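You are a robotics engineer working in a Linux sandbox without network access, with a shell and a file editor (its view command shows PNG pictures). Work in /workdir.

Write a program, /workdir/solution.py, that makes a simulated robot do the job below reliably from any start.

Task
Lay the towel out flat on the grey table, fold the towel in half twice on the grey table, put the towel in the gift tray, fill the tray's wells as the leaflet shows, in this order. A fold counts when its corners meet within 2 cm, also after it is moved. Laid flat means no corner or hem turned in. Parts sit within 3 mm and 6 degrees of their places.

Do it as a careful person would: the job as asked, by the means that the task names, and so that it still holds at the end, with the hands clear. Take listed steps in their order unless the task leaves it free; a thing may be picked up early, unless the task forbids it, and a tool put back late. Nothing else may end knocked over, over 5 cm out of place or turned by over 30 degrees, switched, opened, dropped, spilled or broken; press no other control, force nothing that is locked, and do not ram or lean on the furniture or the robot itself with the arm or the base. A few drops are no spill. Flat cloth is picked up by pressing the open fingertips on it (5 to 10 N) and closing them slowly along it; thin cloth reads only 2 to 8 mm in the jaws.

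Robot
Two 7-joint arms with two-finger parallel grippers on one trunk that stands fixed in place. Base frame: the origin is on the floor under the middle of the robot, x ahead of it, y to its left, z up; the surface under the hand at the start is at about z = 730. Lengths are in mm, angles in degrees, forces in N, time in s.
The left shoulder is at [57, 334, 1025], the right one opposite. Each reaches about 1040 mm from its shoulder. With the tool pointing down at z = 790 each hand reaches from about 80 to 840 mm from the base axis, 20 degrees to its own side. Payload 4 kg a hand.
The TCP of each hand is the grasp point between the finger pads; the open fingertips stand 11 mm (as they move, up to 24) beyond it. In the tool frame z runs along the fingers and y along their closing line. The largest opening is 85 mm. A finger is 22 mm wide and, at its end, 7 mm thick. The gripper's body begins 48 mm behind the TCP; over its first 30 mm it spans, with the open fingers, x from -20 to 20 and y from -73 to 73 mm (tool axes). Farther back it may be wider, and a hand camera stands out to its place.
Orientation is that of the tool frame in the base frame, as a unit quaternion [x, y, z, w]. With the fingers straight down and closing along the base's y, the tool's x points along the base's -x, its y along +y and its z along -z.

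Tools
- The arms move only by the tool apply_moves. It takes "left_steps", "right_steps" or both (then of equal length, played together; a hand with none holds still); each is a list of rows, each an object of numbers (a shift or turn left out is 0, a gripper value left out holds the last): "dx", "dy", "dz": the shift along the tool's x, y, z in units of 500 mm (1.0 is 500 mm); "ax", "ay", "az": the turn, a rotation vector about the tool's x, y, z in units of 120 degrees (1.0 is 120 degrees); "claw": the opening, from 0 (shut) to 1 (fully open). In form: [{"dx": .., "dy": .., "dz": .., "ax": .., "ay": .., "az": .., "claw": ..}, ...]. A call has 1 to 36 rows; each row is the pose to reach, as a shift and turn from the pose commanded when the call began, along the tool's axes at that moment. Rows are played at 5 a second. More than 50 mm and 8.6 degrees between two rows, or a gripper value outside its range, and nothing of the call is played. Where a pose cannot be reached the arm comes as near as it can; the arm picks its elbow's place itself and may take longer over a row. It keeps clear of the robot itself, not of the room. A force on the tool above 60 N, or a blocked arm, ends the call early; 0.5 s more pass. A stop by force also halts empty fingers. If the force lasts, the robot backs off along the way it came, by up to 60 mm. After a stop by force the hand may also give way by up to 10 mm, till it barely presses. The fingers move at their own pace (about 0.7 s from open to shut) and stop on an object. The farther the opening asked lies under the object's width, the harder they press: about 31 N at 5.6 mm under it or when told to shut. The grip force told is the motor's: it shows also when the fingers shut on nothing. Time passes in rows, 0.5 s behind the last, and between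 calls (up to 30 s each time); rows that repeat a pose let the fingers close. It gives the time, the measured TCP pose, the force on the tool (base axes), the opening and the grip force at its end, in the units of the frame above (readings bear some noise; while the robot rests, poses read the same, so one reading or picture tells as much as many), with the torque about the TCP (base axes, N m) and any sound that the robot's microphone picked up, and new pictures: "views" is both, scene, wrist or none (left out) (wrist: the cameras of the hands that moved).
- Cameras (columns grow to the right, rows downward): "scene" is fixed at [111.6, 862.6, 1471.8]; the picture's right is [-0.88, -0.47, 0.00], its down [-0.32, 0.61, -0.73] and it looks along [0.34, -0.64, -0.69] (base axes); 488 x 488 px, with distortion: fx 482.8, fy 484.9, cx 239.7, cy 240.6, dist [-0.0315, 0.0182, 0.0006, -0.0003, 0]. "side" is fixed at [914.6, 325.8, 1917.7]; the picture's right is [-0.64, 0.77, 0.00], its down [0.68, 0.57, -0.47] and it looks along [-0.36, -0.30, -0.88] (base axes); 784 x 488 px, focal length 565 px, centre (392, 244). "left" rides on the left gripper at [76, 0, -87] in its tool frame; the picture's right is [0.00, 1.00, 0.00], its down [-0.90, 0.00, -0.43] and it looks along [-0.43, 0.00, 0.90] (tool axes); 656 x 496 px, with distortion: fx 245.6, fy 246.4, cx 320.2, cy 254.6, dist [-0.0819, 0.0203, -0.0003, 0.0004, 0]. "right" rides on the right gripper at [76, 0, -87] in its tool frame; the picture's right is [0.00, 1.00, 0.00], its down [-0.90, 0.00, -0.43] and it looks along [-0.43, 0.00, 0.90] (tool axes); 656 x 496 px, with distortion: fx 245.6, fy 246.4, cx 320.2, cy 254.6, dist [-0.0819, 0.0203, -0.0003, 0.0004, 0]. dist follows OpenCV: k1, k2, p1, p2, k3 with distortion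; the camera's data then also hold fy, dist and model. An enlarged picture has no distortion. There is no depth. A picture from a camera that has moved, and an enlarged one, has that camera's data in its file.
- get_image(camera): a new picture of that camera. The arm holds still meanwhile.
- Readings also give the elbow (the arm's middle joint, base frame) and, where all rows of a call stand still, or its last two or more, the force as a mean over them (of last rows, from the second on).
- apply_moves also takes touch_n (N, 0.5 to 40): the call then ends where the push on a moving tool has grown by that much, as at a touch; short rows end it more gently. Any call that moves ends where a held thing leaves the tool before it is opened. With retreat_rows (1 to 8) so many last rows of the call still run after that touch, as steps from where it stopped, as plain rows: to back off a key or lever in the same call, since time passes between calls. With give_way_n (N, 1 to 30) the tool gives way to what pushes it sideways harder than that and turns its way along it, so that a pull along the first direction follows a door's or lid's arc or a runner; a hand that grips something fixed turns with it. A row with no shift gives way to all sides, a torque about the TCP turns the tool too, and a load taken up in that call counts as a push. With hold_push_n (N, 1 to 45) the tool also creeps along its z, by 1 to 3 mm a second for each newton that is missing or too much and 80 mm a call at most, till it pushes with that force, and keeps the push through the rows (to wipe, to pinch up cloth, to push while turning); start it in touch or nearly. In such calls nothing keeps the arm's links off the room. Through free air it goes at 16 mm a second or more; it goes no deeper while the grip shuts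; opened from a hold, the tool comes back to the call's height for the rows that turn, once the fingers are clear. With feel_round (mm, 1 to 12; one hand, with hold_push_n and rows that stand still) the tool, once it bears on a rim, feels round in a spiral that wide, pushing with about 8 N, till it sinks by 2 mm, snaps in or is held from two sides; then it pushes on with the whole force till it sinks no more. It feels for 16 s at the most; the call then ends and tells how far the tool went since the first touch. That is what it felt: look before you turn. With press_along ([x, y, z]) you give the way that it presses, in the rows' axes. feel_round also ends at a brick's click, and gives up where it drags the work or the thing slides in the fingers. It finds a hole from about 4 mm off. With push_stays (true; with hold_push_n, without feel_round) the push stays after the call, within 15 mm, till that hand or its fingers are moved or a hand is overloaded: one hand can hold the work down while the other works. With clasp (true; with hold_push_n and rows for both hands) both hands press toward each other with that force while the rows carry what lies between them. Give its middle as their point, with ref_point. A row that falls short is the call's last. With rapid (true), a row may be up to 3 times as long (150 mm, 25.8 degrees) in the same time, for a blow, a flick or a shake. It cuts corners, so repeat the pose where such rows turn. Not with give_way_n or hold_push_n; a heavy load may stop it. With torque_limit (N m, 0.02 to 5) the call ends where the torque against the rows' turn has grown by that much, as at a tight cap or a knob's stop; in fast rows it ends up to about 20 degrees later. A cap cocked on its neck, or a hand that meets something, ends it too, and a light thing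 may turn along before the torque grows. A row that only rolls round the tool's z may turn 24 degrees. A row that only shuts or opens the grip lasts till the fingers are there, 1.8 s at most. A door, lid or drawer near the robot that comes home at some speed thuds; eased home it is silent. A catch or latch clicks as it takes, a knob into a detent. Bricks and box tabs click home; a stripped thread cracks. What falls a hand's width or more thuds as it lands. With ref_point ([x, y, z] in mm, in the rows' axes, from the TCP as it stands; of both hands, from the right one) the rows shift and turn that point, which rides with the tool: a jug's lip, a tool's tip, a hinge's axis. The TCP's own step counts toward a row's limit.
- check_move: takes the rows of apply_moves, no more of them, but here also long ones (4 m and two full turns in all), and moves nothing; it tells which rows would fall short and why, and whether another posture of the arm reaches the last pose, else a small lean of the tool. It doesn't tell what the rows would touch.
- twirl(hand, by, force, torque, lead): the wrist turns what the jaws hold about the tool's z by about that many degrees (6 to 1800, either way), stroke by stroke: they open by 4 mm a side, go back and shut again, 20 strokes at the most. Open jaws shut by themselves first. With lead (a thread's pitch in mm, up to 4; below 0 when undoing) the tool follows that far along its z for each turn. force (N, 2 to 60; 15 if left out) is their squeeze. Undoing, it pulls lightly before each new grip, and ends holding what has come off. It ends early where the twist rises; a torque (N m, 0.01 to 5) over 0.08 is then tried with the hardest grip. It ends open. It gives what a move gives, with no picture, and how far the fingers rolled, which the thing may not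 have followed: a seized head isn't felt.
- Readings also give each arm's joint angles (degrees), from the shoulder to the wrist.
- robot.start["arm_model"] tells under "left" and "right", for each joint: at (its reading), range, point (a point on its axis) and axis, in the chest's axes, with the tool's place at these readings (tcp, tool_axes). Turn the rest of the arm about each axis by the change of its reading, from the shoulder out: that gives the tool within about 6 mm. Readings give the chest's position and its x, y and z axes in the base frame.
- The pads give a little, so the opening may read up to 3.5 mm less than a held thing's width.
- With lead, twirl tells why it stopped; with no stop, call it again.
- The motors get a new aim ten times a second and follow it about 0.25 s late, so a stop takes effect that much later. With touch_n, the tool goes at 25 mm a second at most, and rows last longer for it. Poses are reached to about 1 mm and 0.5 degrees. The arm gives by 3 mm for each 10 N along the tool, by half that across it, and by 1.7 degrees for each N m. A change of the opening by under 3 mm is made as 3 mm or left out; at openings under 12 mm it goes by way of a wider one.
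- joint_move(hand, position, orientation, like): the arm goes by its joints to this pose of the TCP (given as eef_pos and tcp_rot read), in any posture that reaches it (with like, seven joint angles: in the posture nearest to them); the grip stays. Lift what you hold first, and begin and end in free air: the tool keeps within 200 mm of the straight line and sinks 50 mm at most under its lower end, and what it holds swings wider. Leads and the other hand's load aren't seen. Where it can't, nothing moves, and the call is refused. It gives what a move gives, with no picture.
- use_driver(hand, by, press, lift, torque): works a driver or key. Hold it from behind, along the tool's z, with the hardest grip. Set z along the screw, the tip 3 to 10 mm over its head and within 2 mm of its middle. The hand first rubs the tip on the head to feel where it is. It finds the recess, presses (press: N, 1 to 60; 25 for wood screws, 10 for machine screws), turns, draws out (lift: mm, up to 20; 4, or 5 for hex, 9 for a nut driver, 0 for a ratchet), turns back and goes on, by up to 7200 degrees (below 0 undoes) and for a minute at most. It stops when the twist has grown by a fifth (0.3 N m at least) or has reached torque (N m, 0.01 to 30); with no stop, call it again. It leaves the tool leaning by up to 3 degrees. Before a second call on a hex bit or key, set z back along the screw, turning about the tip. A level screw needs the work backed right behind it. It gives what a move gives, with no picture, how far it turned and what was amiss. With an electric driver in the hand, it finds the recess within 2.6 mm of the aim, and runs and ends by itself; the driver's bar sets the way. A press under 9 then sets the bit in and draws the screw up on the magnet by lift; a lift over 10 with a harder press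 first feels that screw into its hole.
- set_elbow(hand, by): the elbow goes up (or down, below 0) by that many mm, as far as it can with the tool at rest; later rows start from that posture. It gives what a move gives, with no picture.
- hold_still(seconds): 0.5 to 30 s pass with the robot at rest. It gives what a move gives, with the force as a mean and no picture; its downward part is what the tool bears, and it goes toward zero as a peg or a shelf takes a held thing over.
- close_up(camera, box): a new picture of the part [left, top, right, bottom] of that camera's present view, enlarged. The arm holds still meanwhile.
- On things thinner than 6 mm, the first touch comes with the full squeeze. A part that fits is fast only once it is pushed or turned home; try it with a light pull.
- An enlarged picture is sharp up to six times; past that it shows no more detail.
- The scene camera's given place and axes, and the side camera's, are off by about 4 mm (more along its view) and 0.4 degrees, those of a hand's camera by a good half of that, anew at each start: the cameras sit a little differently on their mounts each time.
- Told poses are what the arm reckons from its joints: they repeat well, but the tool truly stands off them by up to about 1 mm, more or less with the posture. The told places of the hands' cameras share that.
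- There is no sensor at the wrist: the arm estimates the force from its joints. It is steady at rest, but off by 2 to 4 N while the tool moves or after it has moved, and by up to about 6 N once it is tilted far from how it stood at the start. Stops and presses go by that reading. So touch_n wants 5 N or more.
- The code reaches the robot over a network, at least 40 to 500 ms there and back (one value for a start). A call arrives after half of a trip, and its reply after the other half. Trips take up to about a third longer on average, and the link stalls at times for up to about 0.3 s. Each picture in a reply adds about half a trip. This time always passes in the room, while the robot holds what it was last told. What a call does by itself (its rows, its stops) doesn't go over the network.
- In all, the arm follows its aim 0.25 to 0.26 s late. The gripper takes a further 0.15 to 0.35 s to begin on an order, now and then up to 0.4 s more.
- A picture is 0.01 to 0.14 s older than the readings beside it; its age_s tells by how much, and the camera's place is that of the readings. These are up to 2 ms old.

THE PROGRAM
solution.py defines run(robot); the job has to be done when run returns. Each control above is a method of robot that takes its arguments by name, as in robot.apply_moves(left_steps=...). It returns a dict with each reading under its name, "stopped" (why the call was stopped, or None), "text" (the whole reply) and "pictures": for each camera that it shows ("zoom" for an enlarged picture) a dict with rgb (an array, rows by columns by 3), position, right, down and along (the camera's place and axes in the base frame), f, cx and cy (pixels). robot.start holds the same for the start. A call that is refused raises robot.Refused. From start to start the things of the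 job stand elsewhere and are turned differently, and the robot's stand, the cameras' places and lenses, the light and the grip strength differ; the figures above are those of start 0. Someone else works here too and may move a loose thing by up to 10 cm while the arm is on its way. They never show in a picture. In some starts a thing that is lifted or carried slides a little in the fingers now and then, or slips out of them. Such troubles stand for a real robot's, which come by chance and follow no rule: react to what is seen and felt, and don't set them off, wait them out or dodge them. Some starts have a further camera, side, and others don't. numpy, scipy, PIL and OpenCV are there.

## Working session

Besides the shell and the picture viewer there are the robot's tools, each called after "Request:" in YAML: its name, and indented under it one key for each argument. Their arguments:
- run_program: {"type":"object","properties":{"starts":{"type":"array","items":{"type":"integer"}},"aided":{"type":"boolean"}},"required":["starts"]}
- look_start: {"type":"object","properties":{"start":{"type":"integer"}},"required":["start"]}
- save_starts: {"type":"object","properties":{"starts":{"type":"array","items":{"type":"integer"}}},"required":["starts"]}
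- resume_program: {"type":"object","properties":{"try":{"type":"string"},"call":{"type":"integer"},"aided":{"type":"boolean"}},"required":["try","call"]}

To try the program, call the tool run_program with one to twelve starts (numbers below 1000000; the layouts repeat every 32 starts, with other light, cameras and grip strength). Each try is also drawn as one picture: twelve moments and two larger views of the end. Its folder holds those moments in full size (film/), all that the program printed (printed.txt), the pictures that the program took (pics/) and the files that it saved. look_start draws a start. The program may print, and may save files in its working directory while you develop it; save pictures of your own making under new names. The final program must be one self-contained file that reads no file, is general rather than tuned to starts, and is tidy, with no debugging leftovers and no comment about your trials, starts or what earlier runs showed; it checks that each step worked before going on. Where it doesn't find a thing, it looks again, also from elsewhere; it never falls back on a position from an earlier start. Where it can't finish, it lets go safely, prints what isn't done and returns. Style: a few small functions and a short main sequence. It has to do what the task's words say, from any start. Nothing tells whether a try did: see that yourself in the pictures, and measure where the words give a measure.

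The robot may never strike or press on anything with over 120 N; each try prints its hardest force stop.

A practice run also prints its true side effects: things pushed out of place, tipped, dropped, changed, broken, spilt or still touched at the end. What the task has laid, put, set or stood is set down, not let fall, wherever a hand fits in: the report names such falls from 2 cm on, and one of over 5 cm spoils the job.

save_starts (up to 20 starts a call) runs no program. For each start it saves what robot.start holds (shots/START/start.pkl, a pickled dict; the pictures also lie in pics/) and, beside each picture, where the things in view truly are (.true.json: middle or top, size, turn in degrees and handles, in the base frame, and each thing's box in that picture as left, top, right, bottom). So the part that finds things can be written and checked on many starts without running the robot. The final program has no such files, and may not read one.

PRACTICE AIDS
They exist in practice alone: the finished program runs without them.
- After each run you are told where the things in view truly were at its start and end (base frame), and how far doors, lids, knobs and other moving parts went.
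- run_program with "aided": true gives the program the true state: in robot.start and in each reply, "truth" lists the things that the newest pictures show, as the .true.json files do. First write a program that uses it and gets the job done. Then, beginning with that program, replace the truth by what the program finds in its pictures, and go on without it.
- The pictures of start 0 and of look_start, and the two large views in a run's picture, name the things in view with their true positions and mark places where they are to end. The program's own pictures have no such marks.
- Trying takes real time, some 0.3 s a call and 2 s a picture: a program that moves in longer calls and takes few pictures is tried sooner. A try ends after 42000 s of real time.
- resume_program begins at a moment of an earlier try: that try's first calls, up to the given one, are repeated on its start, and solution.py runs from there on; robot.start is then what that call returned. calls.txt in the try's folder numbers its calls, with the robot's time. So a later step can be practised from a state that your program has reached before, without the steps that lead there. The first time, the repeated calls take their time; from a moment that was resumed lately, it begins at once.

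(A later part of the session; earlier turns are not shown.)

Request:
run_program:
  starts: [12]
  aided: true

```text
start 12: the program ran to its end; ended at 63 s after 452 calls; force stops 0; side effects: none; picture: runs/027_start12/film.png
truly, at the start (base frame, mm): towel middle [399.0, -152.0, 751.0], its own corners [[354.0, -34.0, 731.0], [392.0, -148.0, 733.0], [337.0, -254.0, 736.0], [493.0, -93.0, 731.0]], 23% lying open; grey table top [515.0, -145.0, 730.0], turned -90.0 degrees; gift tray top [375.0, -449.0, 735.0], turned -90.0 degrees; cedar block middle [535.0, 218.0, 752.0], turned -171.0 degrees; cedar block middle [334.0, 240.0, 752.0], turned 19.0 degrees; soap bar middle [699.0, 83.0, 752.0], turned 82.0 degrees; teal mending spool middle [238.0, 108.0, 753.0], turned 129.0 degrees; yellow mending spool middle [597.0, 104.0, 753.0], turned 122.0 degrees; cream mending spool middle [407.0, 266.0, 753.0], turned -132.0 degrees; gift tray middle [375.0, -475.0, 745.0], turned -90.0 degrees; gift tray leaflet middle [684.0, -277.0, 863.0], turned -99.0 degrees
truly, at the end (base frame, mm): towel middle [399.0, -152.0, 751.0], its own corners [[354.0, -34.0, 731.0], [392.0, -148.0, 733.0], [337.0, -254.0, 736.0], [493.0, -93.0, 731.0]], 23% lying open; grey table top [515.0, -145.0, 730.0], turned -90.0 degrees; gift tray top [375.0, -449.0, 735.0], turned -90.0 degrees; cedar block middle [535.0, 218.0, 752.0], turned -171.0 degrees; cedar block middle [334.0, 240.0, 752.0], turned 19.0 degrees; soap bar middle [699.0, 83.0, 752.0], turned 82.0 degrees; teal mending spool middle [238.0, 108.0, 753.0], turned 129.0 degrees; yellow mending spool middle [597.0, 104.0, 753.0], turned 122.0 degrees; cream mending spool middle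 [407.0, 266.0, 753.0], turned -132.0 degrees; gift tray leaflet middle [684.0, -277.0, 863.0], turned -99.0 degrees; gift tray middle [375.0, -475.0, 745.0], turned -90.0 degrees
```

```bash
cd /workdir; cut -c1-700 runs/027_start12/log.txt
```

```text
    6 ['stopped', 'text', 'every row is in reach', 'truth', 'pictures'] every row is in reach
    6 right hand would fall short: row 6 (row 6: joint 1 at its end (1 is at the shoulder); short by 20.0 mm and 0.0 degrees; another posture of the arm reaches the last pose)
    6 right hand would fall short: row 4, 5, 6 (row 4: joint 1, 7 at its end (1 is at the shoulder); short by 10.0 mm and 43.0 degrees; another posture of the arm reaches the last pose)
    6 END real 81
```

View /workdir/dev/m.png

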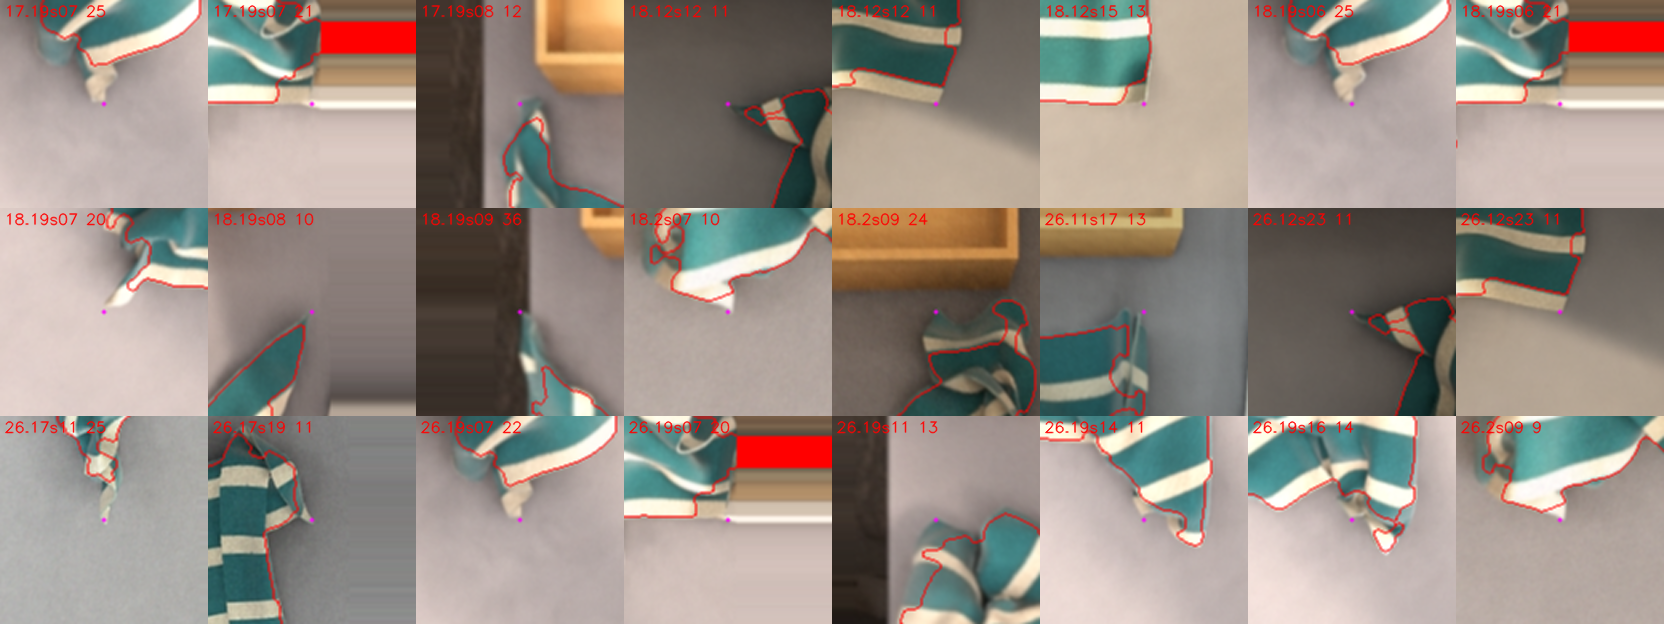

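```bash
cd /workdir; wc -l src/*; cat src/a_core.py src/b_site.py
```

```text
  280 src/a_core.py
   93 src/b_site.py
  250 src/c_cloth.py
   80 src/d_seeparts.py
  102 src/e_parts.py
  805 total
"""Lays the towel out, folds it twice, puts it in the gift tray and fills the tray's wells.

Lengths are in mm and angles in degrees, in the base frame. A pose is the array
[x, y, z, yaw, lean along x, lean along y] of a hand whose fingers point down; its
place is that of the shut fingertips.
"""
import itertools

import cv2
import numpy as np
from scipy import ndimage, optimize
from scipy.spatial.transform import Rotation

BOTH = ("left", "right")
SIDE = {"left": 1, "right": -1}
SHOULDER = {"left": np.array([57, 334, 1025]), "right": np.array([57, -334, 1025])}
REACH = (265, 722)           # from the shoulder to the wrist's middle
TIP = 24.5                   # from the TCP to the shut fingertips
WRIST = 310 + TIP            # from the wrist's middle to the shut fingertips
CAMERA = (76, 87 + TIP)      # a hand's camera stands this far beside and behind them
TABLE = 730
X, Y = np.array([1., 0.]), np.array([0., 1.])


class Failed(Exception):
    """A step did not work out."""


# ---------------------------------------------------------------- geometry

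def unit(v):
    return np.asarray(v, float) / max(np.linalg.norm(v), 1e-9)


def length(v):
    return np.linalg.norm(v, axis=-1)


def heading(angle):
    return np.array([np.cos(np.radians(angle)), np.sin(np.radians(angle))])


def bearing(v):
    return np.degrees(np.arctan2(v[1], v[0]))


def across(v):
    return np.array([-v[1], v[0]])


def turning(angle):
    return np.array([heading(angle), heading(angle + 90)]).T


def nearest(angle, to, period=360):
    """The angle, less whole periods, that is nearest to another."""
    return to + (angle - to + period / 2) % period - period / 2


def pose(xy, z, yaw=0., lean=(0., 0.)):
    return np.array([xy[0], xy[1], z, yaw, lean[0], lean[1]], float)


def shifted(p, xy=(0, 0), z=0):
    return p + pose(xy, z)


def leaning(lean):
    return Rotation.from_rotvec([lean[1], -lean[0], 0], degrees=True)


def axes(p):
    """The tool's x, y and z at a pose, as columns."""
    turn = leaning(p[4:]) * Rotation.from_euler("z", p[3], degrees=True)
    return turn.as_matrix() @ np.diag([-1., 1., -1.])


def in_reach(hand, p, way=None):
    """The pose, leaning no more than the arm needs to get there (along a given way, or radially)."""
    way = unit(p[:2] - SHOULDER[hand][:2]) if way is None else way
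    for angle in sorted(range(-44, 45, 2), key=abs):
        q = p + pose((0, 0), 0, 0, way * angle)
        wrist = q[:3] - WRIST * axes(q)[:, 2] - SHOULDER[hand]
        if length(wrist[:2]) > REACH[0] and length(wrist) < REACH[1]:
            return q
    return p


def easy_yaw(hand, xy):
    """The yaw in the middle of the wrist's range, with the camera facing away from the shoulder."""
    return bearing(np.subtract(xy[:2], SHOULDER[hand][:2])) + 180 * SIDE[hand]


def maximise(score, start, step):
    options = {"initial_simplex": np.vstack([start, start + step * np.eye(len(start))]), "xatol": .02, "maxfev": 400}
    return optimize.minimize(lambda v: -score(v), start, method="Nelder-Mead", options=options).x


# ---------------------------------------------------------------- pictures

def project(cam, points):
    """Pixels of points in a picture."""
    v = np.asarray(points, float) - cam["position"]
    depth = np.maximum(v @ cam["along"], 1)
    x, y = v @ cam["right"] / depth, v @ cam["down"] / depth
    k1, k2 = cam.get("dist", (0, 0))[:2]
    r2 = x * x + y * y
    gain = 1 + k1 * r2 + k2 * r2 * r2
    return np.stack([cam["cx"] + cam["f"] * gain * x, cam["cy"] + cam.get("fy", cam["f"]) * gain * y], -1)


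def shades(cam, image, xy, z):
    """Values of an image made from a picture, at places on a level plane."""
    pixel = project(cam, np.column_stack([xy, np.broadcast_to(z, len(xy))]))
    return ndimage.map_coordinates(image, pixel.T[::-1], order=1, mode="nearest")


class Plan:
    """A picture as seen from straight above on a level plane; columns run along x, rows along y."""

    def __init__(self, cam, low, high, z, scale=1.):
        self.cam, self.low, self.z, self.scale = cam, np.asarray(low, float), z, scale
        x, y = np.meshgrid(*(np.arange(a, b, 1 / scale) for a, b in zip(low, high)))
        self.xy = np.dstack([x, y])
        pixel = project(cam, np.dstack([x, y, np.full_like(x, z)])).astype(np.float32)
        self.rgb = cv2.remap(cam["rgb"], pixel, None, cv2.INTER_LINEAR, borderMode=cv2.BORDER_REPLICATE)
        self.seen = ((pixel >= 0) & (pixel < cam["rgb"].shape[1::-1])).all(-1)

    def places(self, pixels):
        return self.low + np.reshape(pixels, (-1, 2)) / self.scale

    def at(self, image, xy):
        """Values of an image of this plan at places."""
        pixel = (np.asarray(xy) - self.low) * self.scale
        return ndimage.map_coordinates(image.astype(np.float32), [pixel[..., 1], pixel[..., 0]], order=1)


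def tints(rgb, grey=None):
    """Log brightness, and the log of red and blue over green, all against the table's grey."""
    r, g, b = np.moveaxis(np.log(cv2.GaussianBlur(rgb.astype(np.float32), (0, 0), .8) + 6), -1, 0)
    maps = np.array([g, r - g, b - g])
    if grey is None:
        grey = (abs(maps[1]) < .3) & (abs(maps[2]) < .3) & (g > np.log(50))
    return maps - np.median(maps[:, grey], axis=1)[:, None, None]


def disc(radius):
    return cv2.getStructuringElement(cv2.MORPH_ELLIPSE, (2 * int(radius) + 1,) * 2)


def morph(image, operation, radius):
    if image.dtype == bool:
        return cv2.morphologyEx(image.astype(np.uint8), operation, disc(radius)) > 0
    return cv2.morphologyEx(image, operation, disc(radius))


def blobs(mask, least=1):
    """The connected patches of a mask, largest first."""
    count, labels, stats, _ = cv2.connectedComponentsWithStats(mask.astype(np.uint8))
    order = sorted(range(1, count), key=lambda i: -stats[i, cv2.CC_STAT_AREA])
    return [labels == i for i in order[:12] if stats[i, cv2.CC_STAT_AREA] >= least]


def outline(mask):
    found, _ = cv2.findContours(mask.astype(np.uint8), cv2.RETR_EXTERNAL, cv2.CHAIN_APPROX_NONE)
    return max(found, key=cv2.contourArea)[:, 0]


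# ---------------------------------------------------------------- the robot

class Hands:
    """Moves the two hands through poses and takes pictures with their cameras."""

    def __init__(self, robot):
        self.robot, self.now = robot, robot.start
        self.aim, self.lens = {}, {}
        for hand in BOTH:
            wrist_turn = SIDE[hand] * self.now[hand + "_joint angles"][6]
            self.aim[hand] = self.measured(hand, easy_yaw(hand, self.now[hand + "_eef_pos"]) - wrist_turn)

    def measured(self, hand, near_yaw):
        turn = Rotation.from_quat(self.now[hand + "_tcp_rot"])
        z = turn.apply([0, 0, 1])
        lean = unit(z[:2]) * np.degrees(np.arccos(np.clip(-z[2], -1, 1)))
        yaw = bearing((leaning(lean).inv() * turn).apply([-1, 0, 0]))
        return np.array([*(self.now[hand + "_eef_pos"] + TIP * z), nearest(yaw, near_yaw), *lean])

    def width(self, hand):
        return self.now[hand + "_width"]

    def force(self, hand):
        return np.array(self.now[hand + "_contact_force"])

    def move(self, ways, step=45, claw=None, wait=0, **options):
        """Leads hands through their lists of poses in step; returns why they stopped early, or None."""
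        ways = {hand: np.vstack([self.aim[hand], way]) for hand, way in ways.items()}
        rows = {hand: [] for hand in ways}
        for k in range(1, len(next(iter(ways.values())))):
            legs = [way[k] - way[k - 1] for way in ways.values()]
            count = max(max(length(d[:3]) / step, length(d[3:]) / 8) for d in legs)
            for hand, way in ways.items():
                rows[hand] += list(np.linspace(way[k - 1], way[k], max(1, int(np.ceil(count))) + 1)[1:])
        rows = {hand: part + part[-1:] * wait for hand, part in rows.items()}
        for first in range(0, len(next(iter(rows.values()))), 36):
            stopped = self.play({hand: part[first:first + 36] for hand, part in rows.items()}, claw, options)
            if stopped:
                return stopped

    def play(self, rows, claw, options):
        steps = {hand + "_steps": [self.row(hand, p, claw) for p in part] for hand, part in rows.items()}
        self.now = self.robot.apply_moves(**steps, **options)
        reached = {hand: self.measured(hand, (self.aim[hand][3] + part[-1][3]) / 2) for hand, part in rows.items()}
        off = [reached[hand] - part[-1] for hand, part in rows.items()]
        short = any(length(d[:3]) > 12 or length(d[3:]) > 4 for d in off)
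        astray = self.now["stopped"] or short or "hold_push_n" in options
        self.aim.update(reached if astray else {hand: part[-1] for hand, part in rows.items()})
        return self.now["stopped"] or ("fell short" if short else None)

    def row(self, hand, p, claw):
        frame = axes(self.aim[hand])
        shift = frame.T @ (p[:3] - self.aim[hand][:3] - TIP * (axes(p) - frame)[:, 2]) / 500
        turn = Rotation.from_matrix(frame.T @ axes(p)).as_rotvec(degrees=True) / 120
        row = dict(zip(("dx", "dy", "dz", "ax", "ay", "az"), map(float, [*shift, *turn])))
        return row if claw is None else {**row, "claw": min(1., claw / 85)}

    def grip(self, which, claw):
        """Opens or shuts the fingers and waits till they stand still."""
        self.move({hand: self.aim[hand] for hand in which}, claw=claw, wait=3)
        for _ in range(3):
            before = [self.width(hand) for hand in which]
            if all(abs(width - claw) < 4 for width in before):
                return
            self.move({hand: self.aim[hand] for hand in which})
            if np.allclose(before, [self.width(hand) for hand in which], atol=.5):
                return

    def lift(self, which, by, **options):
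        return self.move({hand: in_reach(hand, shifted(self.aim[hand], z=by)) for hand in which}, **options)

    def travel(self, goals, height=TABLE + 110, claw=None):
        """Up to a safe height, over to the goals and down to them; a hand with no goal stands aside."""
        goals = dict(goals)
        if len(goals) == 1:
            (hand, goal), = goals.items()
            other = BOTH[hand == "left"]
            if (self.aim[other][1] - goal[1]) * SIDE[other] < 380:
                goals[other] = in_reach(other, pose((380, goal[1] + 420 * SIDE[other]), TABLE + 290, 180 * SIDE[other]))
        ways = {}
        for hand, goal in goals.items():
            start = self.aim[hand]
            ways[hand] = [in_reach(hand, shifted(start, z=max(0, height - start[2]))),
                          in_reach(hand, shifted(goal, z=max(0, height - goal[2]))), goal]
        return self.move(ways, claw=claw)

    def look(self, hand, low, high, height, z=TABLE, turn=0):
        """An enlarged picture of a rectangle from a camera this high above the table."""
        yaw = 180 * SIDE[hand] + turn
        xy = np.add(low, high) / 2 + (CAMERA[0] - .15 * height) * heading(yaw)
        self.travel({hand: in_reach(hand, pose(xy, TABLE + height - CAMERA[1], yaw))}, claw=85)
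        return self.zoom(hand, low, high, z)

    def picture(self, hand):
        cam = self.robot.get_image(camera=hand)["pictures"][hand]
        self.lens[hand] = cam, self.measured(hand, 0)
        return cam

    def zoom(self, hand, low, high, z):
        """An enlarged picture of a level rectangle."""
        if hand not in self.lens:
            self.picture(hand)
        cam, then = self.lens[hand]
        here = self.measured(hand, 0)
        corners = np.array([[x, y, z] for x in (low[0], high[0]) for y in (low[1], high[1])])
        pixels = project(cam, (corners - here[:3]) @ axes(here) @ axes(then).T + then[:3])
        size = np.array(cam["rgb"].shape[1::-1])
        half = size * min(.5, max(np.ptp(pixels, axis=0) / size) / 2)
        middle = np.clip((pixels.min(0) + pixels.max(0)) / 2, half, size - half)
        box = [int(v) for v in (*(middle - half), *(middle + half))]
        return self.robot.close_up(camera=hand, box=box)["pictures"]["zoom"]

# ---------------------------------------------------------------- the table and the tray

TRAY = np.array([282, 286])
RIM, TRAY_FLOOR = TABLE + 30, TABLE + 5
SPOOLS = ("teal", "yellow", "cream")
SIZE = {"cedar": (28, 28, 44), "soap": (54, 26, 45), **{name: (30, 30, 46) for name in SPOOLS}}
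WELL_ROW = -114              # the leaflet's wells, from the tray's middle, in the order of filling
WELLS = (("teal", -112.5), ("yellow", -71.5), ("cream", -30.5), ("cedar", 9.5), ("cedar", 48.5), ("soap", 100.5))
BED = np.array([0, 26])      # middle of the towel's compartment, from the tray's middle


class Site:
    """Where the tray and the free part of the table beside it are."""

    def __init__(self, hands):
        for x, y in ((480, -300), (560, -80), (480, -520)):
            hands.travel({"right": in_reach("right", pose((x, y), TABLE + 375, -180)),
                          "left": in_reach("left", pose((440, y + 620), TABLE + 375, 180))}, TABLE + 280, claw=85)
            match, self.tray = tray_in(hands.picture("right"), (120, -980), (900, 330))
            if match > 1.1:
                break
        else:
            raise Failed("the gift tray was not found")
        self.right, self.far = self.tray[1] + TRAY[1] / 2, self.tray[0] + TRAY[0] / 2 + 15
        hands.move({"left": in_reach("left", pose((self.tray[0], self.right + 450), TABLE + 375, 180))})
        plan = Plan(hands.picture("left"), (self.far - 430, self.right + 30), (self.far, self.right + 850), TABLE, .5)
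        self.near = first_edge(plan, 0, -1, self.far - 300, slice(0, 250))
        self.left = first_edge(plan, 1, 1, self.right + 600, slice(70, None))
        self.middle = np.array([(self.near + self.far) / 2, self.right + 245])

    def in_tray(self, xy):
        """A place given from the tray's middle along its sides."""
        return self.tray[:2] + turning(self.tray[2]) @ xy


def well_rim(k):
    """Points on a well's rim, from the tray's middle, with their outward normals."""
    name, x = WELLS[k]
    half = np.array(SIZE[name][:2]) / 2 + .5
    if name in SPOOLS:
        normals = heading(np.arange(0, 360, 9)).T
        return (x, WELL_ROW) + half * normals, normals
    sides = [(n, t) for n in (X, Y, -X, -Y) for t in np.linspace(-.8, .8, 10)]
    return np.array([(x, WELL_ROW) + half * (n + t * across(n)) for n, t in sides]), np.array([n for n, _ in sides])


def tray_in(cam, low, high):
    """Rough middle and turn of the tray within a rectangle, with the match: a wooden square with a row of holes."""
    plan = Plan(cam, low, high, RIM, .5)
    bright, red, blue = tints(plan.rgb)
    wood, best = np.clip(red - blue, 0, .35) * plan.seen, (0, None)
    for turn in range(-24, 25, 3):
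        x, y = np.meshgrid(np.arange(-170, 171, 2), np.arange(-170, 171, 2))
        x, y = np.moveaxis(np.dstack([x, y]) @ turning(turn), -1, 0)
        square = (abs(x) < TRAY[0] / 2) & (abs(y) < TRAY[1] / 2)
        strip = (abs(x) < TRAY[0] / 2 - 4) & (abs(y - WELL_ROW) < 24)
        holes = sum(length(np.dstack([(x - at) / SIZE[name][0], (y - WELL_ROW) / SIZE[name][1]])) < .55
                    for name, at in WELLS)
        match = cv2.matchTemplate(wood, square.astype(np.float32), cv2.TM_CCOEFF_NORMED)
        pattern = (strip * (holes[strip].mean() - holes)).astype(np.float32)
        match += np.clip(cv2.matchTemplate(bright, pattern, cv2.TM_CCORR) / (pattern ** 2).sum(), 0, .3) * 2
        _, score, _, at = cv2.minMaxLoc(match)
        if score > best[0]:
            best = score, np.array([*(plan.places(at)[0] + 170), turn])
    return best


def fit_wells(cam, tray, first=0):
    """The tray's middle and turn from the rims of the empty wells, with their contrast."""
    rims, normals = map(np.vstack, zip(*(well_rim(k) for k in range(first, len(WELLS)))))
    middle, bright = rims.mean(0), tints(cam["rgb"], np.ones(cam["rgb"].shape[:2], bool))[0]

    def contrast(v, gap):
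        ring = [v[:2] + (rims - middle + side * normals) * (1 + v[3] / 100) @ turning(v[2]).T for side in (gap, -gap)]
        outer, inner = (shades(cam, bright, xy, RIM) for xy in ring)
        return np.tanh(6 * (outer - inner)).mean()

    v = np.array([*(tray[:2] + turning(tray[2]) @ middle), tray[2], 0])
    for gap in (5, 2, .8):
        v = maximise(lambda u: contrast(u, gap), v, gap / 2)
    return np.array([*(v[:2] - turning(v[2]) @ middle), v[2]]), contrast(v, 1.5)


def first_edge(plan, axis, way, start, band):
    """Where the table ends: the first long straight edge met when going from a start along an axis."""
    maps = tints(plan.rgb)
    steps = np.gradient(maps[:, band] if axis == 0 else maps[:, :, band], axis=2 - axis)
    strength = abs(np.median(steps, axis=1 + axis)).sum(0)
    places = plan.xy[0, :, 0] if axis == 0 else plan.xy[:, 0, 1]
    strength[(places - start) * way < 0] = 0
    peaks = (strength > .35 * strength.max()) & (strength == ndimage.maximum_filter1d(strength, 7))
    return way * min(way * places[peaks])
```

```bash
cd /workdir; cat src/c_cloth.py
```

```text
# ---------------------------------------------------------------- seeing the towel

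TOWEL = np.array([293, 410])
CORNERS = np.array([[-1, -1], [1, -1], [1, 1], [-1, 1]])


class Towel:
    """The towel's outline on a level plane."""

    def __init__(self, cam, low, high, z=TABLE + 3):
        self.plan = Plan(cam, low, high, z)
        bright, red, blue = tints(self.plan.rgb)
        teal = morph((red < -.3) & (blue > -.25) & self.plan.seen, cv2.MORPH_OPEN, 1)
        bodies = blobs(morph(teal, cv2.MORPH_CLOSE, 11), 5000)
        if not bodies:
            raise Failed("the towel was not found")
        stripes = (morph(bright, cv2.MORPH_TOPHAT, 14) > .13) & (bright > .12) & (blue > -.35)
        mask = bodies[0] & teal | stripes & morph(bodies[0], cv2.MORPH_DILATE, 22)
        mask = morph(morph(mask, cv2.MORPH_CLOSE, 3), cv2.MORPH_OPEN, 2) | morph(bodies[0], cv2.MORPH_ERODE, 4)
        self.mask = ndimage.binary_fill_holes(blobs(mask)[0])
        self.teal = teal & self.mask
        self.ring = self.plan.places(outline(self.mask))
        self.middle = self.plan.xy[self.mask].mean(0)
        self.share = self.mask.sum() / TOWEL.prod()

    def cover(self, xy):
        return self.plan.at(self.mask, xy).mean()

    def tips(self):
        return cv2.approxPolyDP(cv2.convexHull(self.ring.astype(np.float32)), 5, True)[:, 0].astype(float)

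    def long_hem(self):
        """Which points of the outline the stripes meet squarely."""
        dy, dx = np.gradient(cv2.GaussianBlur(self.teal.astype(np.float32), (0, 0), 1.5))
        ways = (dx + 1j * dy) ** 2 * morph(self.mask, cv2.MORPH_ERODE, 6)
        real, imag, total = (self.plan.at(cv2.GaussianBlur(part, (0, 0), 12), self.ring)
                             for part in (ways.real, ways.imag, abs(ways)))
        along = (np.roll(self.ring, -20, 0) - np.roll(self.ring, 20, 0)) @ (1, 1j)
        return ((real - 1j * imag) * np.exp(2j * np.angle(along))).real > .7 * total

    def corners(self):
        """Where the sides of a four-sided outline meet, from the near right corner on by the far right one."""
        frame = turning(nearest(cv2.minAreaRect(self.ring.astype(np.float32))[2], 0, 90))
        corners = []
        for signs in CORNERS:
            local = self.ring @ frame * signs
            away, lines = local.max(0) - local, []
            for k in (0, 1):
                side = (away[:, k] > np.maximum(away[:, 1 - k], 15)) & (away[:, k] < 100) & (away[:, 1 - k] < 70)
                lines.append(cv2.fitLine(self.ring[side].astype(np.float32), cv2.DIST_L1, 0, .01, .01).reshape(2, 2)
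                             if side.sum() > 10 else np.array([frame[:, k], self.middle]))
            normals = np.array([across(way) for way, _ in lines])
            corners.append(np.linalg.lstsq(normals, [n @ line[1] for n, line in zip(normals, lines)], rcond=None)[0])
        return np.array(corners)

    def is_oblong(self, size, under, over):
        """Whether the outline has four sharp corners and sides of about these lengths."""
        corners = self.corners()
        excess = length(corners - np.roll(corners, -1, 0)) - np.tile(size, 2)
        blunt = max(length(self.ring - corner).min() for corner in corners)
        return -under < excess.min() and excess.max() < over and blunt < 12


def see_towel(hands, site, height=430, turn=0):
    low, high = (site.near - 20, site.right - 30), (site.far + 30, site.right + 520)
    return Towel(hands.look("left" if site.middle[1] > 0 else "right", low, high, height, turn=turn), low, high)


def exact_corners(hands, site):
    """The towel's corners as seen with the hand turned both ways, which evens out how its camera is mounted."""
    return np.mean([see_towel(hands, site, 480, turn).corners() for turn in (-90, 90)], axis=0)


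def best_tips(towel, wander):
    """Two tips that are likely the ends of a long hem, or else far apart, and how much hem is seen between them."""
    chords = np.roll(towel.ring, -15, 0) - np.roll(towel.ring, 15, 0)
    hem, choices = length(chords) / 30 * towel.long_hem(), []
    for tips in map(np.array, itertools.combinations(towel.tips(), 2)):
        span, along = length(tips[1] - tips[0]), unit(tips[1] - tips[0])
        on, off = ((towel.ring - tips[0]) @ np.array([along, across(along)]).T).T
        from_end = np.minimum(on, span - on)
        seen = hem * (abs(chords @ along) > .88 * length(chords)) * (abs(off) < 12 + .35 * np.minimum(from_end, 110))
        merit = 2 * seen[from_end < 80].sum() + seen.sum() / 2 - abs(span - 400) - .2 * (tips.mean(0) - towel.middle)[0]
        choices.append((merit if span > 270 and not wander else span - 700, tips, seen.sum()))
    return max(choices, key=lambda choice: choice[0])[1:]


# ---------------------------------------------------------------- handling the towel

def facing_out(hand, xy, out):
    """The yaw that turns the camera outward and closes the fingers across that way, if the wrist allows."""
    yaw = nearest(bearing(-out), easy_yaw(hand, xy))
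    return yaw if abs(yaw - easy_yaw(hand, xy)) < 160 else nearest(yaw, easy_yaw(hand, xy), 180)


def on_cloth(hand, xy, up, yaw):
    """The pose with both fingertips this far above the table; it leans only across their closing line."""
    p = in_reach(hand, pose(xy, TABLE + up, yaw), heading(yaw))
    return shifted(p, z=10 * np.sin(np.radians(length(p[4:]))))


def pair_of(first, second, up):
    """Poses for two hands at two places, the fingers closing across the line between them."""
    out = unit(first - second)
    if (out[1] if abs(out[1]) > .35 else out[0] * (first + second)[1]) < 0:
        first, second, out = second, first, -out
    return {hand: on_cloth(hand, xy, up, facing_out(hand, xy, way))
            for hand, xy, way in (("left", first, out), ("right", second, -out))}


def pinch(hands, spots, opening=48):
    """Presses the fingertips on the cloth and shuts them; returns the hands that hold nothing."""
    hands.travel({hand: shifted(p, z=40) for hand, p in spots.items()}, claw=opening)
    hands.move({hand: [shifted(p, z=20), shifted(p, z=6), shifted(p, z=1), p] for hand, p in spots.items()},
               step=25, wait=1)
    hands.grip(spots, 0)
    return [hand for hand in spots if hands.width(hand) < 1]


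def let_go(hands, which, opening=40):
    hands.move({hand: hands.aim[hand] for hand in which}, claw=opening)
    hands.lift(which, 70, step=25)


def spot_at(towel, tip, along, depth):
    """Where to pinch close to a tip so that both fingers bear on cloth."""
    patch = np.array([a * along + b * across(along) for a in range(-12, 13, 4) for b in range(-30, 31, 5)])
    near = [tip + (a, b) for a in range(-50, 51, 2) for b in range(-50, 51, 2) if depth <= np.hypot(a, b) < 36 + depth]
    return max(near, key=lambda xy: towel.cover(xy + patch) - .008 * length(xy - tip))


def take_tips(hands, towel, tips):
    along = unit(tips[0] - tips[1])
    for depth in (0, 25):
        if not pinch(hands, pair_of(*(spot_at(towel, tip, along, depth) for tip in tips), -1.5)):
            return True
        let_go(hands, BOTH)
    return False


def lead(hands, path, gap, step=25):
    """Leads the two hands that hold the cloth along (middle, height, lean), the left one this gap from the right one."""
    return hands.move({hand: [in_reach(hand, pose(middle + SIDE[hand] * gap / 2, TABLE + up,
                                                  nearest(bearing(gap), hands.aim[hand][3], 180), lean))
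                              for middle, up, lean in path] for hand in BOTH}, step=step)


def stretch(hands):
    """Parts the hands along y till the cloth pulls; returns the distance at which it is just taut."""
    span = hands.aim["left"][1] - hands.aim["right"][1]
    hands.move({hand: shifted(hands.aim[hand], Y * SIDE[hand] * max(5, (500 - span) / 2)) for hand in BOTH},
               step=10, touch_n=6)
    return hands.aim["left"][1] - hands.aim["right"][1] - 14


def spread(hands, site, towel, wander):
    """Lifts the towel by two tips, pulls it taut and lays it down.

    A whole long hem is led to the table's near edge, where it drops and so cannot stay turned in.
    """
    tips, hem = best_tips(towel, wander)
    if not take_tips(hands, towel, tips):
        return
    left, right = (hands.aim[hand][:2] for hand in BOTH)
    to_edge = hem > 320 and (towel.middle - left) @ across(left - right) < 0
    hands.lift(BOTH, 100, step=35)
    lead(hands, [(site.middle, 350, 0 * X)], length(left - right) * Y, 35)
    span = stretch(hands)
    snap('hang', [*site.middle, TABLE + 150], 600)
    way, end = (-X, site.near + 5) if to_edge else (X, site.far - 40)
    end = np.array([end, max(site.middle[1], site.right + 50 + span / 2)])
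    path = [(335, 310), (335, 275), (240, 215), (20, 15), (0, 3)]
    lead(hands, [(np.maximum(end - way * back, (min(220, end[0]), end[1])), up, 0 * X) for back, up in path], span * Y, 30)
    let_go(hands, BOTH)


def draw_in(hands, site, towel):
    """Slides a towel that hangs over the near edge onto the table, pressing on its far corners."""
    inner = towel.plan.xy[morph(towel.mask, cv2.MORPH_ERODE, 24)]
    spots = [inner[np.argmax(inner @ (1, side))] for side in (.8, -.8)]
    by = X * np.clip(site.far - 30 - towel.ring[:, 0].max(), 20, 130)
    if length(spots[0] - spots[1]) < 150:
        spots = [towel.middle + side * 75 * Y for side in (1, -1)]
    path = [pair_of(*(spots + shift), up) for shift, up in ((0 * by, 30), (0 * by, 15), (0 * by, 5), (0 * by, 0), (by, 0), (by, 15))]
    hands.travel(path[0], TABLE + 60, claw=30)
    hands.move({hand: [step[hand] for step in path[1:]] for hand in BOTH}, step=15)


def lay_flat(hands, site, wander=False):
    best = 0
    for _ in range(7):
        towel = see_towel(hands, site)
        if towel.ring[:, 0].min() < site.near + 10:
            draw_in(hands, site, towel)
            towel = see_towel(hands, site)
        if towel.is_oblong(TOWEL, 9, 20):
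            return
        spread(hands, site, towel, wander)
    raise Failed("the towel does not lie flat")


def fold(hands, ends, drop, way, goal, layers):
    """Lifts the towel by the ends of its middle line and lays the hanging halves down, the crease at a goal."""
    inward = 16 * unit(ends[1] - ends[0])
    if pinch(hands, pair_of(ends[0] + inward, ends[1] - inward, layers - 2.5)):
        let_go(hands, BOTH)
        return False
    gap = 1.025 * (hands.aim["left"][:2] - hands.aim["right"][:2])
    lead(hands, [(ends.mean(0), drop + 25, 0 * X)], gap)
    snap('hang', [*ends.mean(0), TABLE + 100], 500)
    path = [(drop + 55, drop + 25, 0), (drop + 30, drop - 5, 0), (60, 35, 20), (20, 8, 25), (0, 2, 25)]
    lead(hands, [(goal - way * back, up, -way * lean) for back, up, lean in path],
         across(way) * np.sign(gap @ across(way)) * length(gap))
    let_go(hands, BOTH, 30)
    return True


def fold_twice(hands, site):
    """Folds the flat towel lengthwise, then across; returns whether both folds came out even."""
    corners = exact_corners(hands, site)
    ends = (corners[[0, 2]] + corners[[1, 3]]) / 2
    if not fold(hands, ends, TOWEL[0] / 2, -X, np.array([site.tray[0] - 65, site.middle[1]]), 1):
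        return False
    if not see_towel(hands, site).is_oblong(TOWEL / (2, 1), 9, 14):
        return False
    corners = exact_corners(hands, site)
    ends = (corners[[0, 1]] + corners[[3, 2]]) / 2
    if not fold(hands, ends, TOWEL[1] / 2, -Y, np.array([site.tray[0], site.right + 130]), 2):
        return False
    return see_towel(hands, site).is_oblong(TOWEL / 2, 9, 15)


def to_tray(hands, site):
    """Pinches the folded towel's last crease and draws it low over the rim, so that its layers stay together."""
    corners = exact_corners(hands, site)
    along = unit(corners[1] - corners[0])
    xy = corners[:2].mean(0) + 15 * along + 9 * across(along)
    yaw = nearest(bearing(along) + 90, easy_yaw("right", xy), 180)
    if pinch(hands, {"right": on_cloth("right", xy, 1.5, yaw)}, 52):
        let_go(hands, ["right"])
        return False
    yaw += site.tray[2] - bearing(along)
    path = [(xy - 10 * Y, 30), (xy - 50 * Y, 80)]
    path += [(site.in_tray(BED + (15, y)), up) for y, up in ((130, 80), (-68, 80), (-84, 40), (-95, 15), (-96, 7))]
    hands.move({"right": [on_cloth("right", place, up, yaw) for place, up in path]}, step=15)
    for opening in (20, 40):
        hands.move({"right": hands.aim["right"]}, claw=opening)
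    let_go(hands, ["right"], 60)
    return True
```

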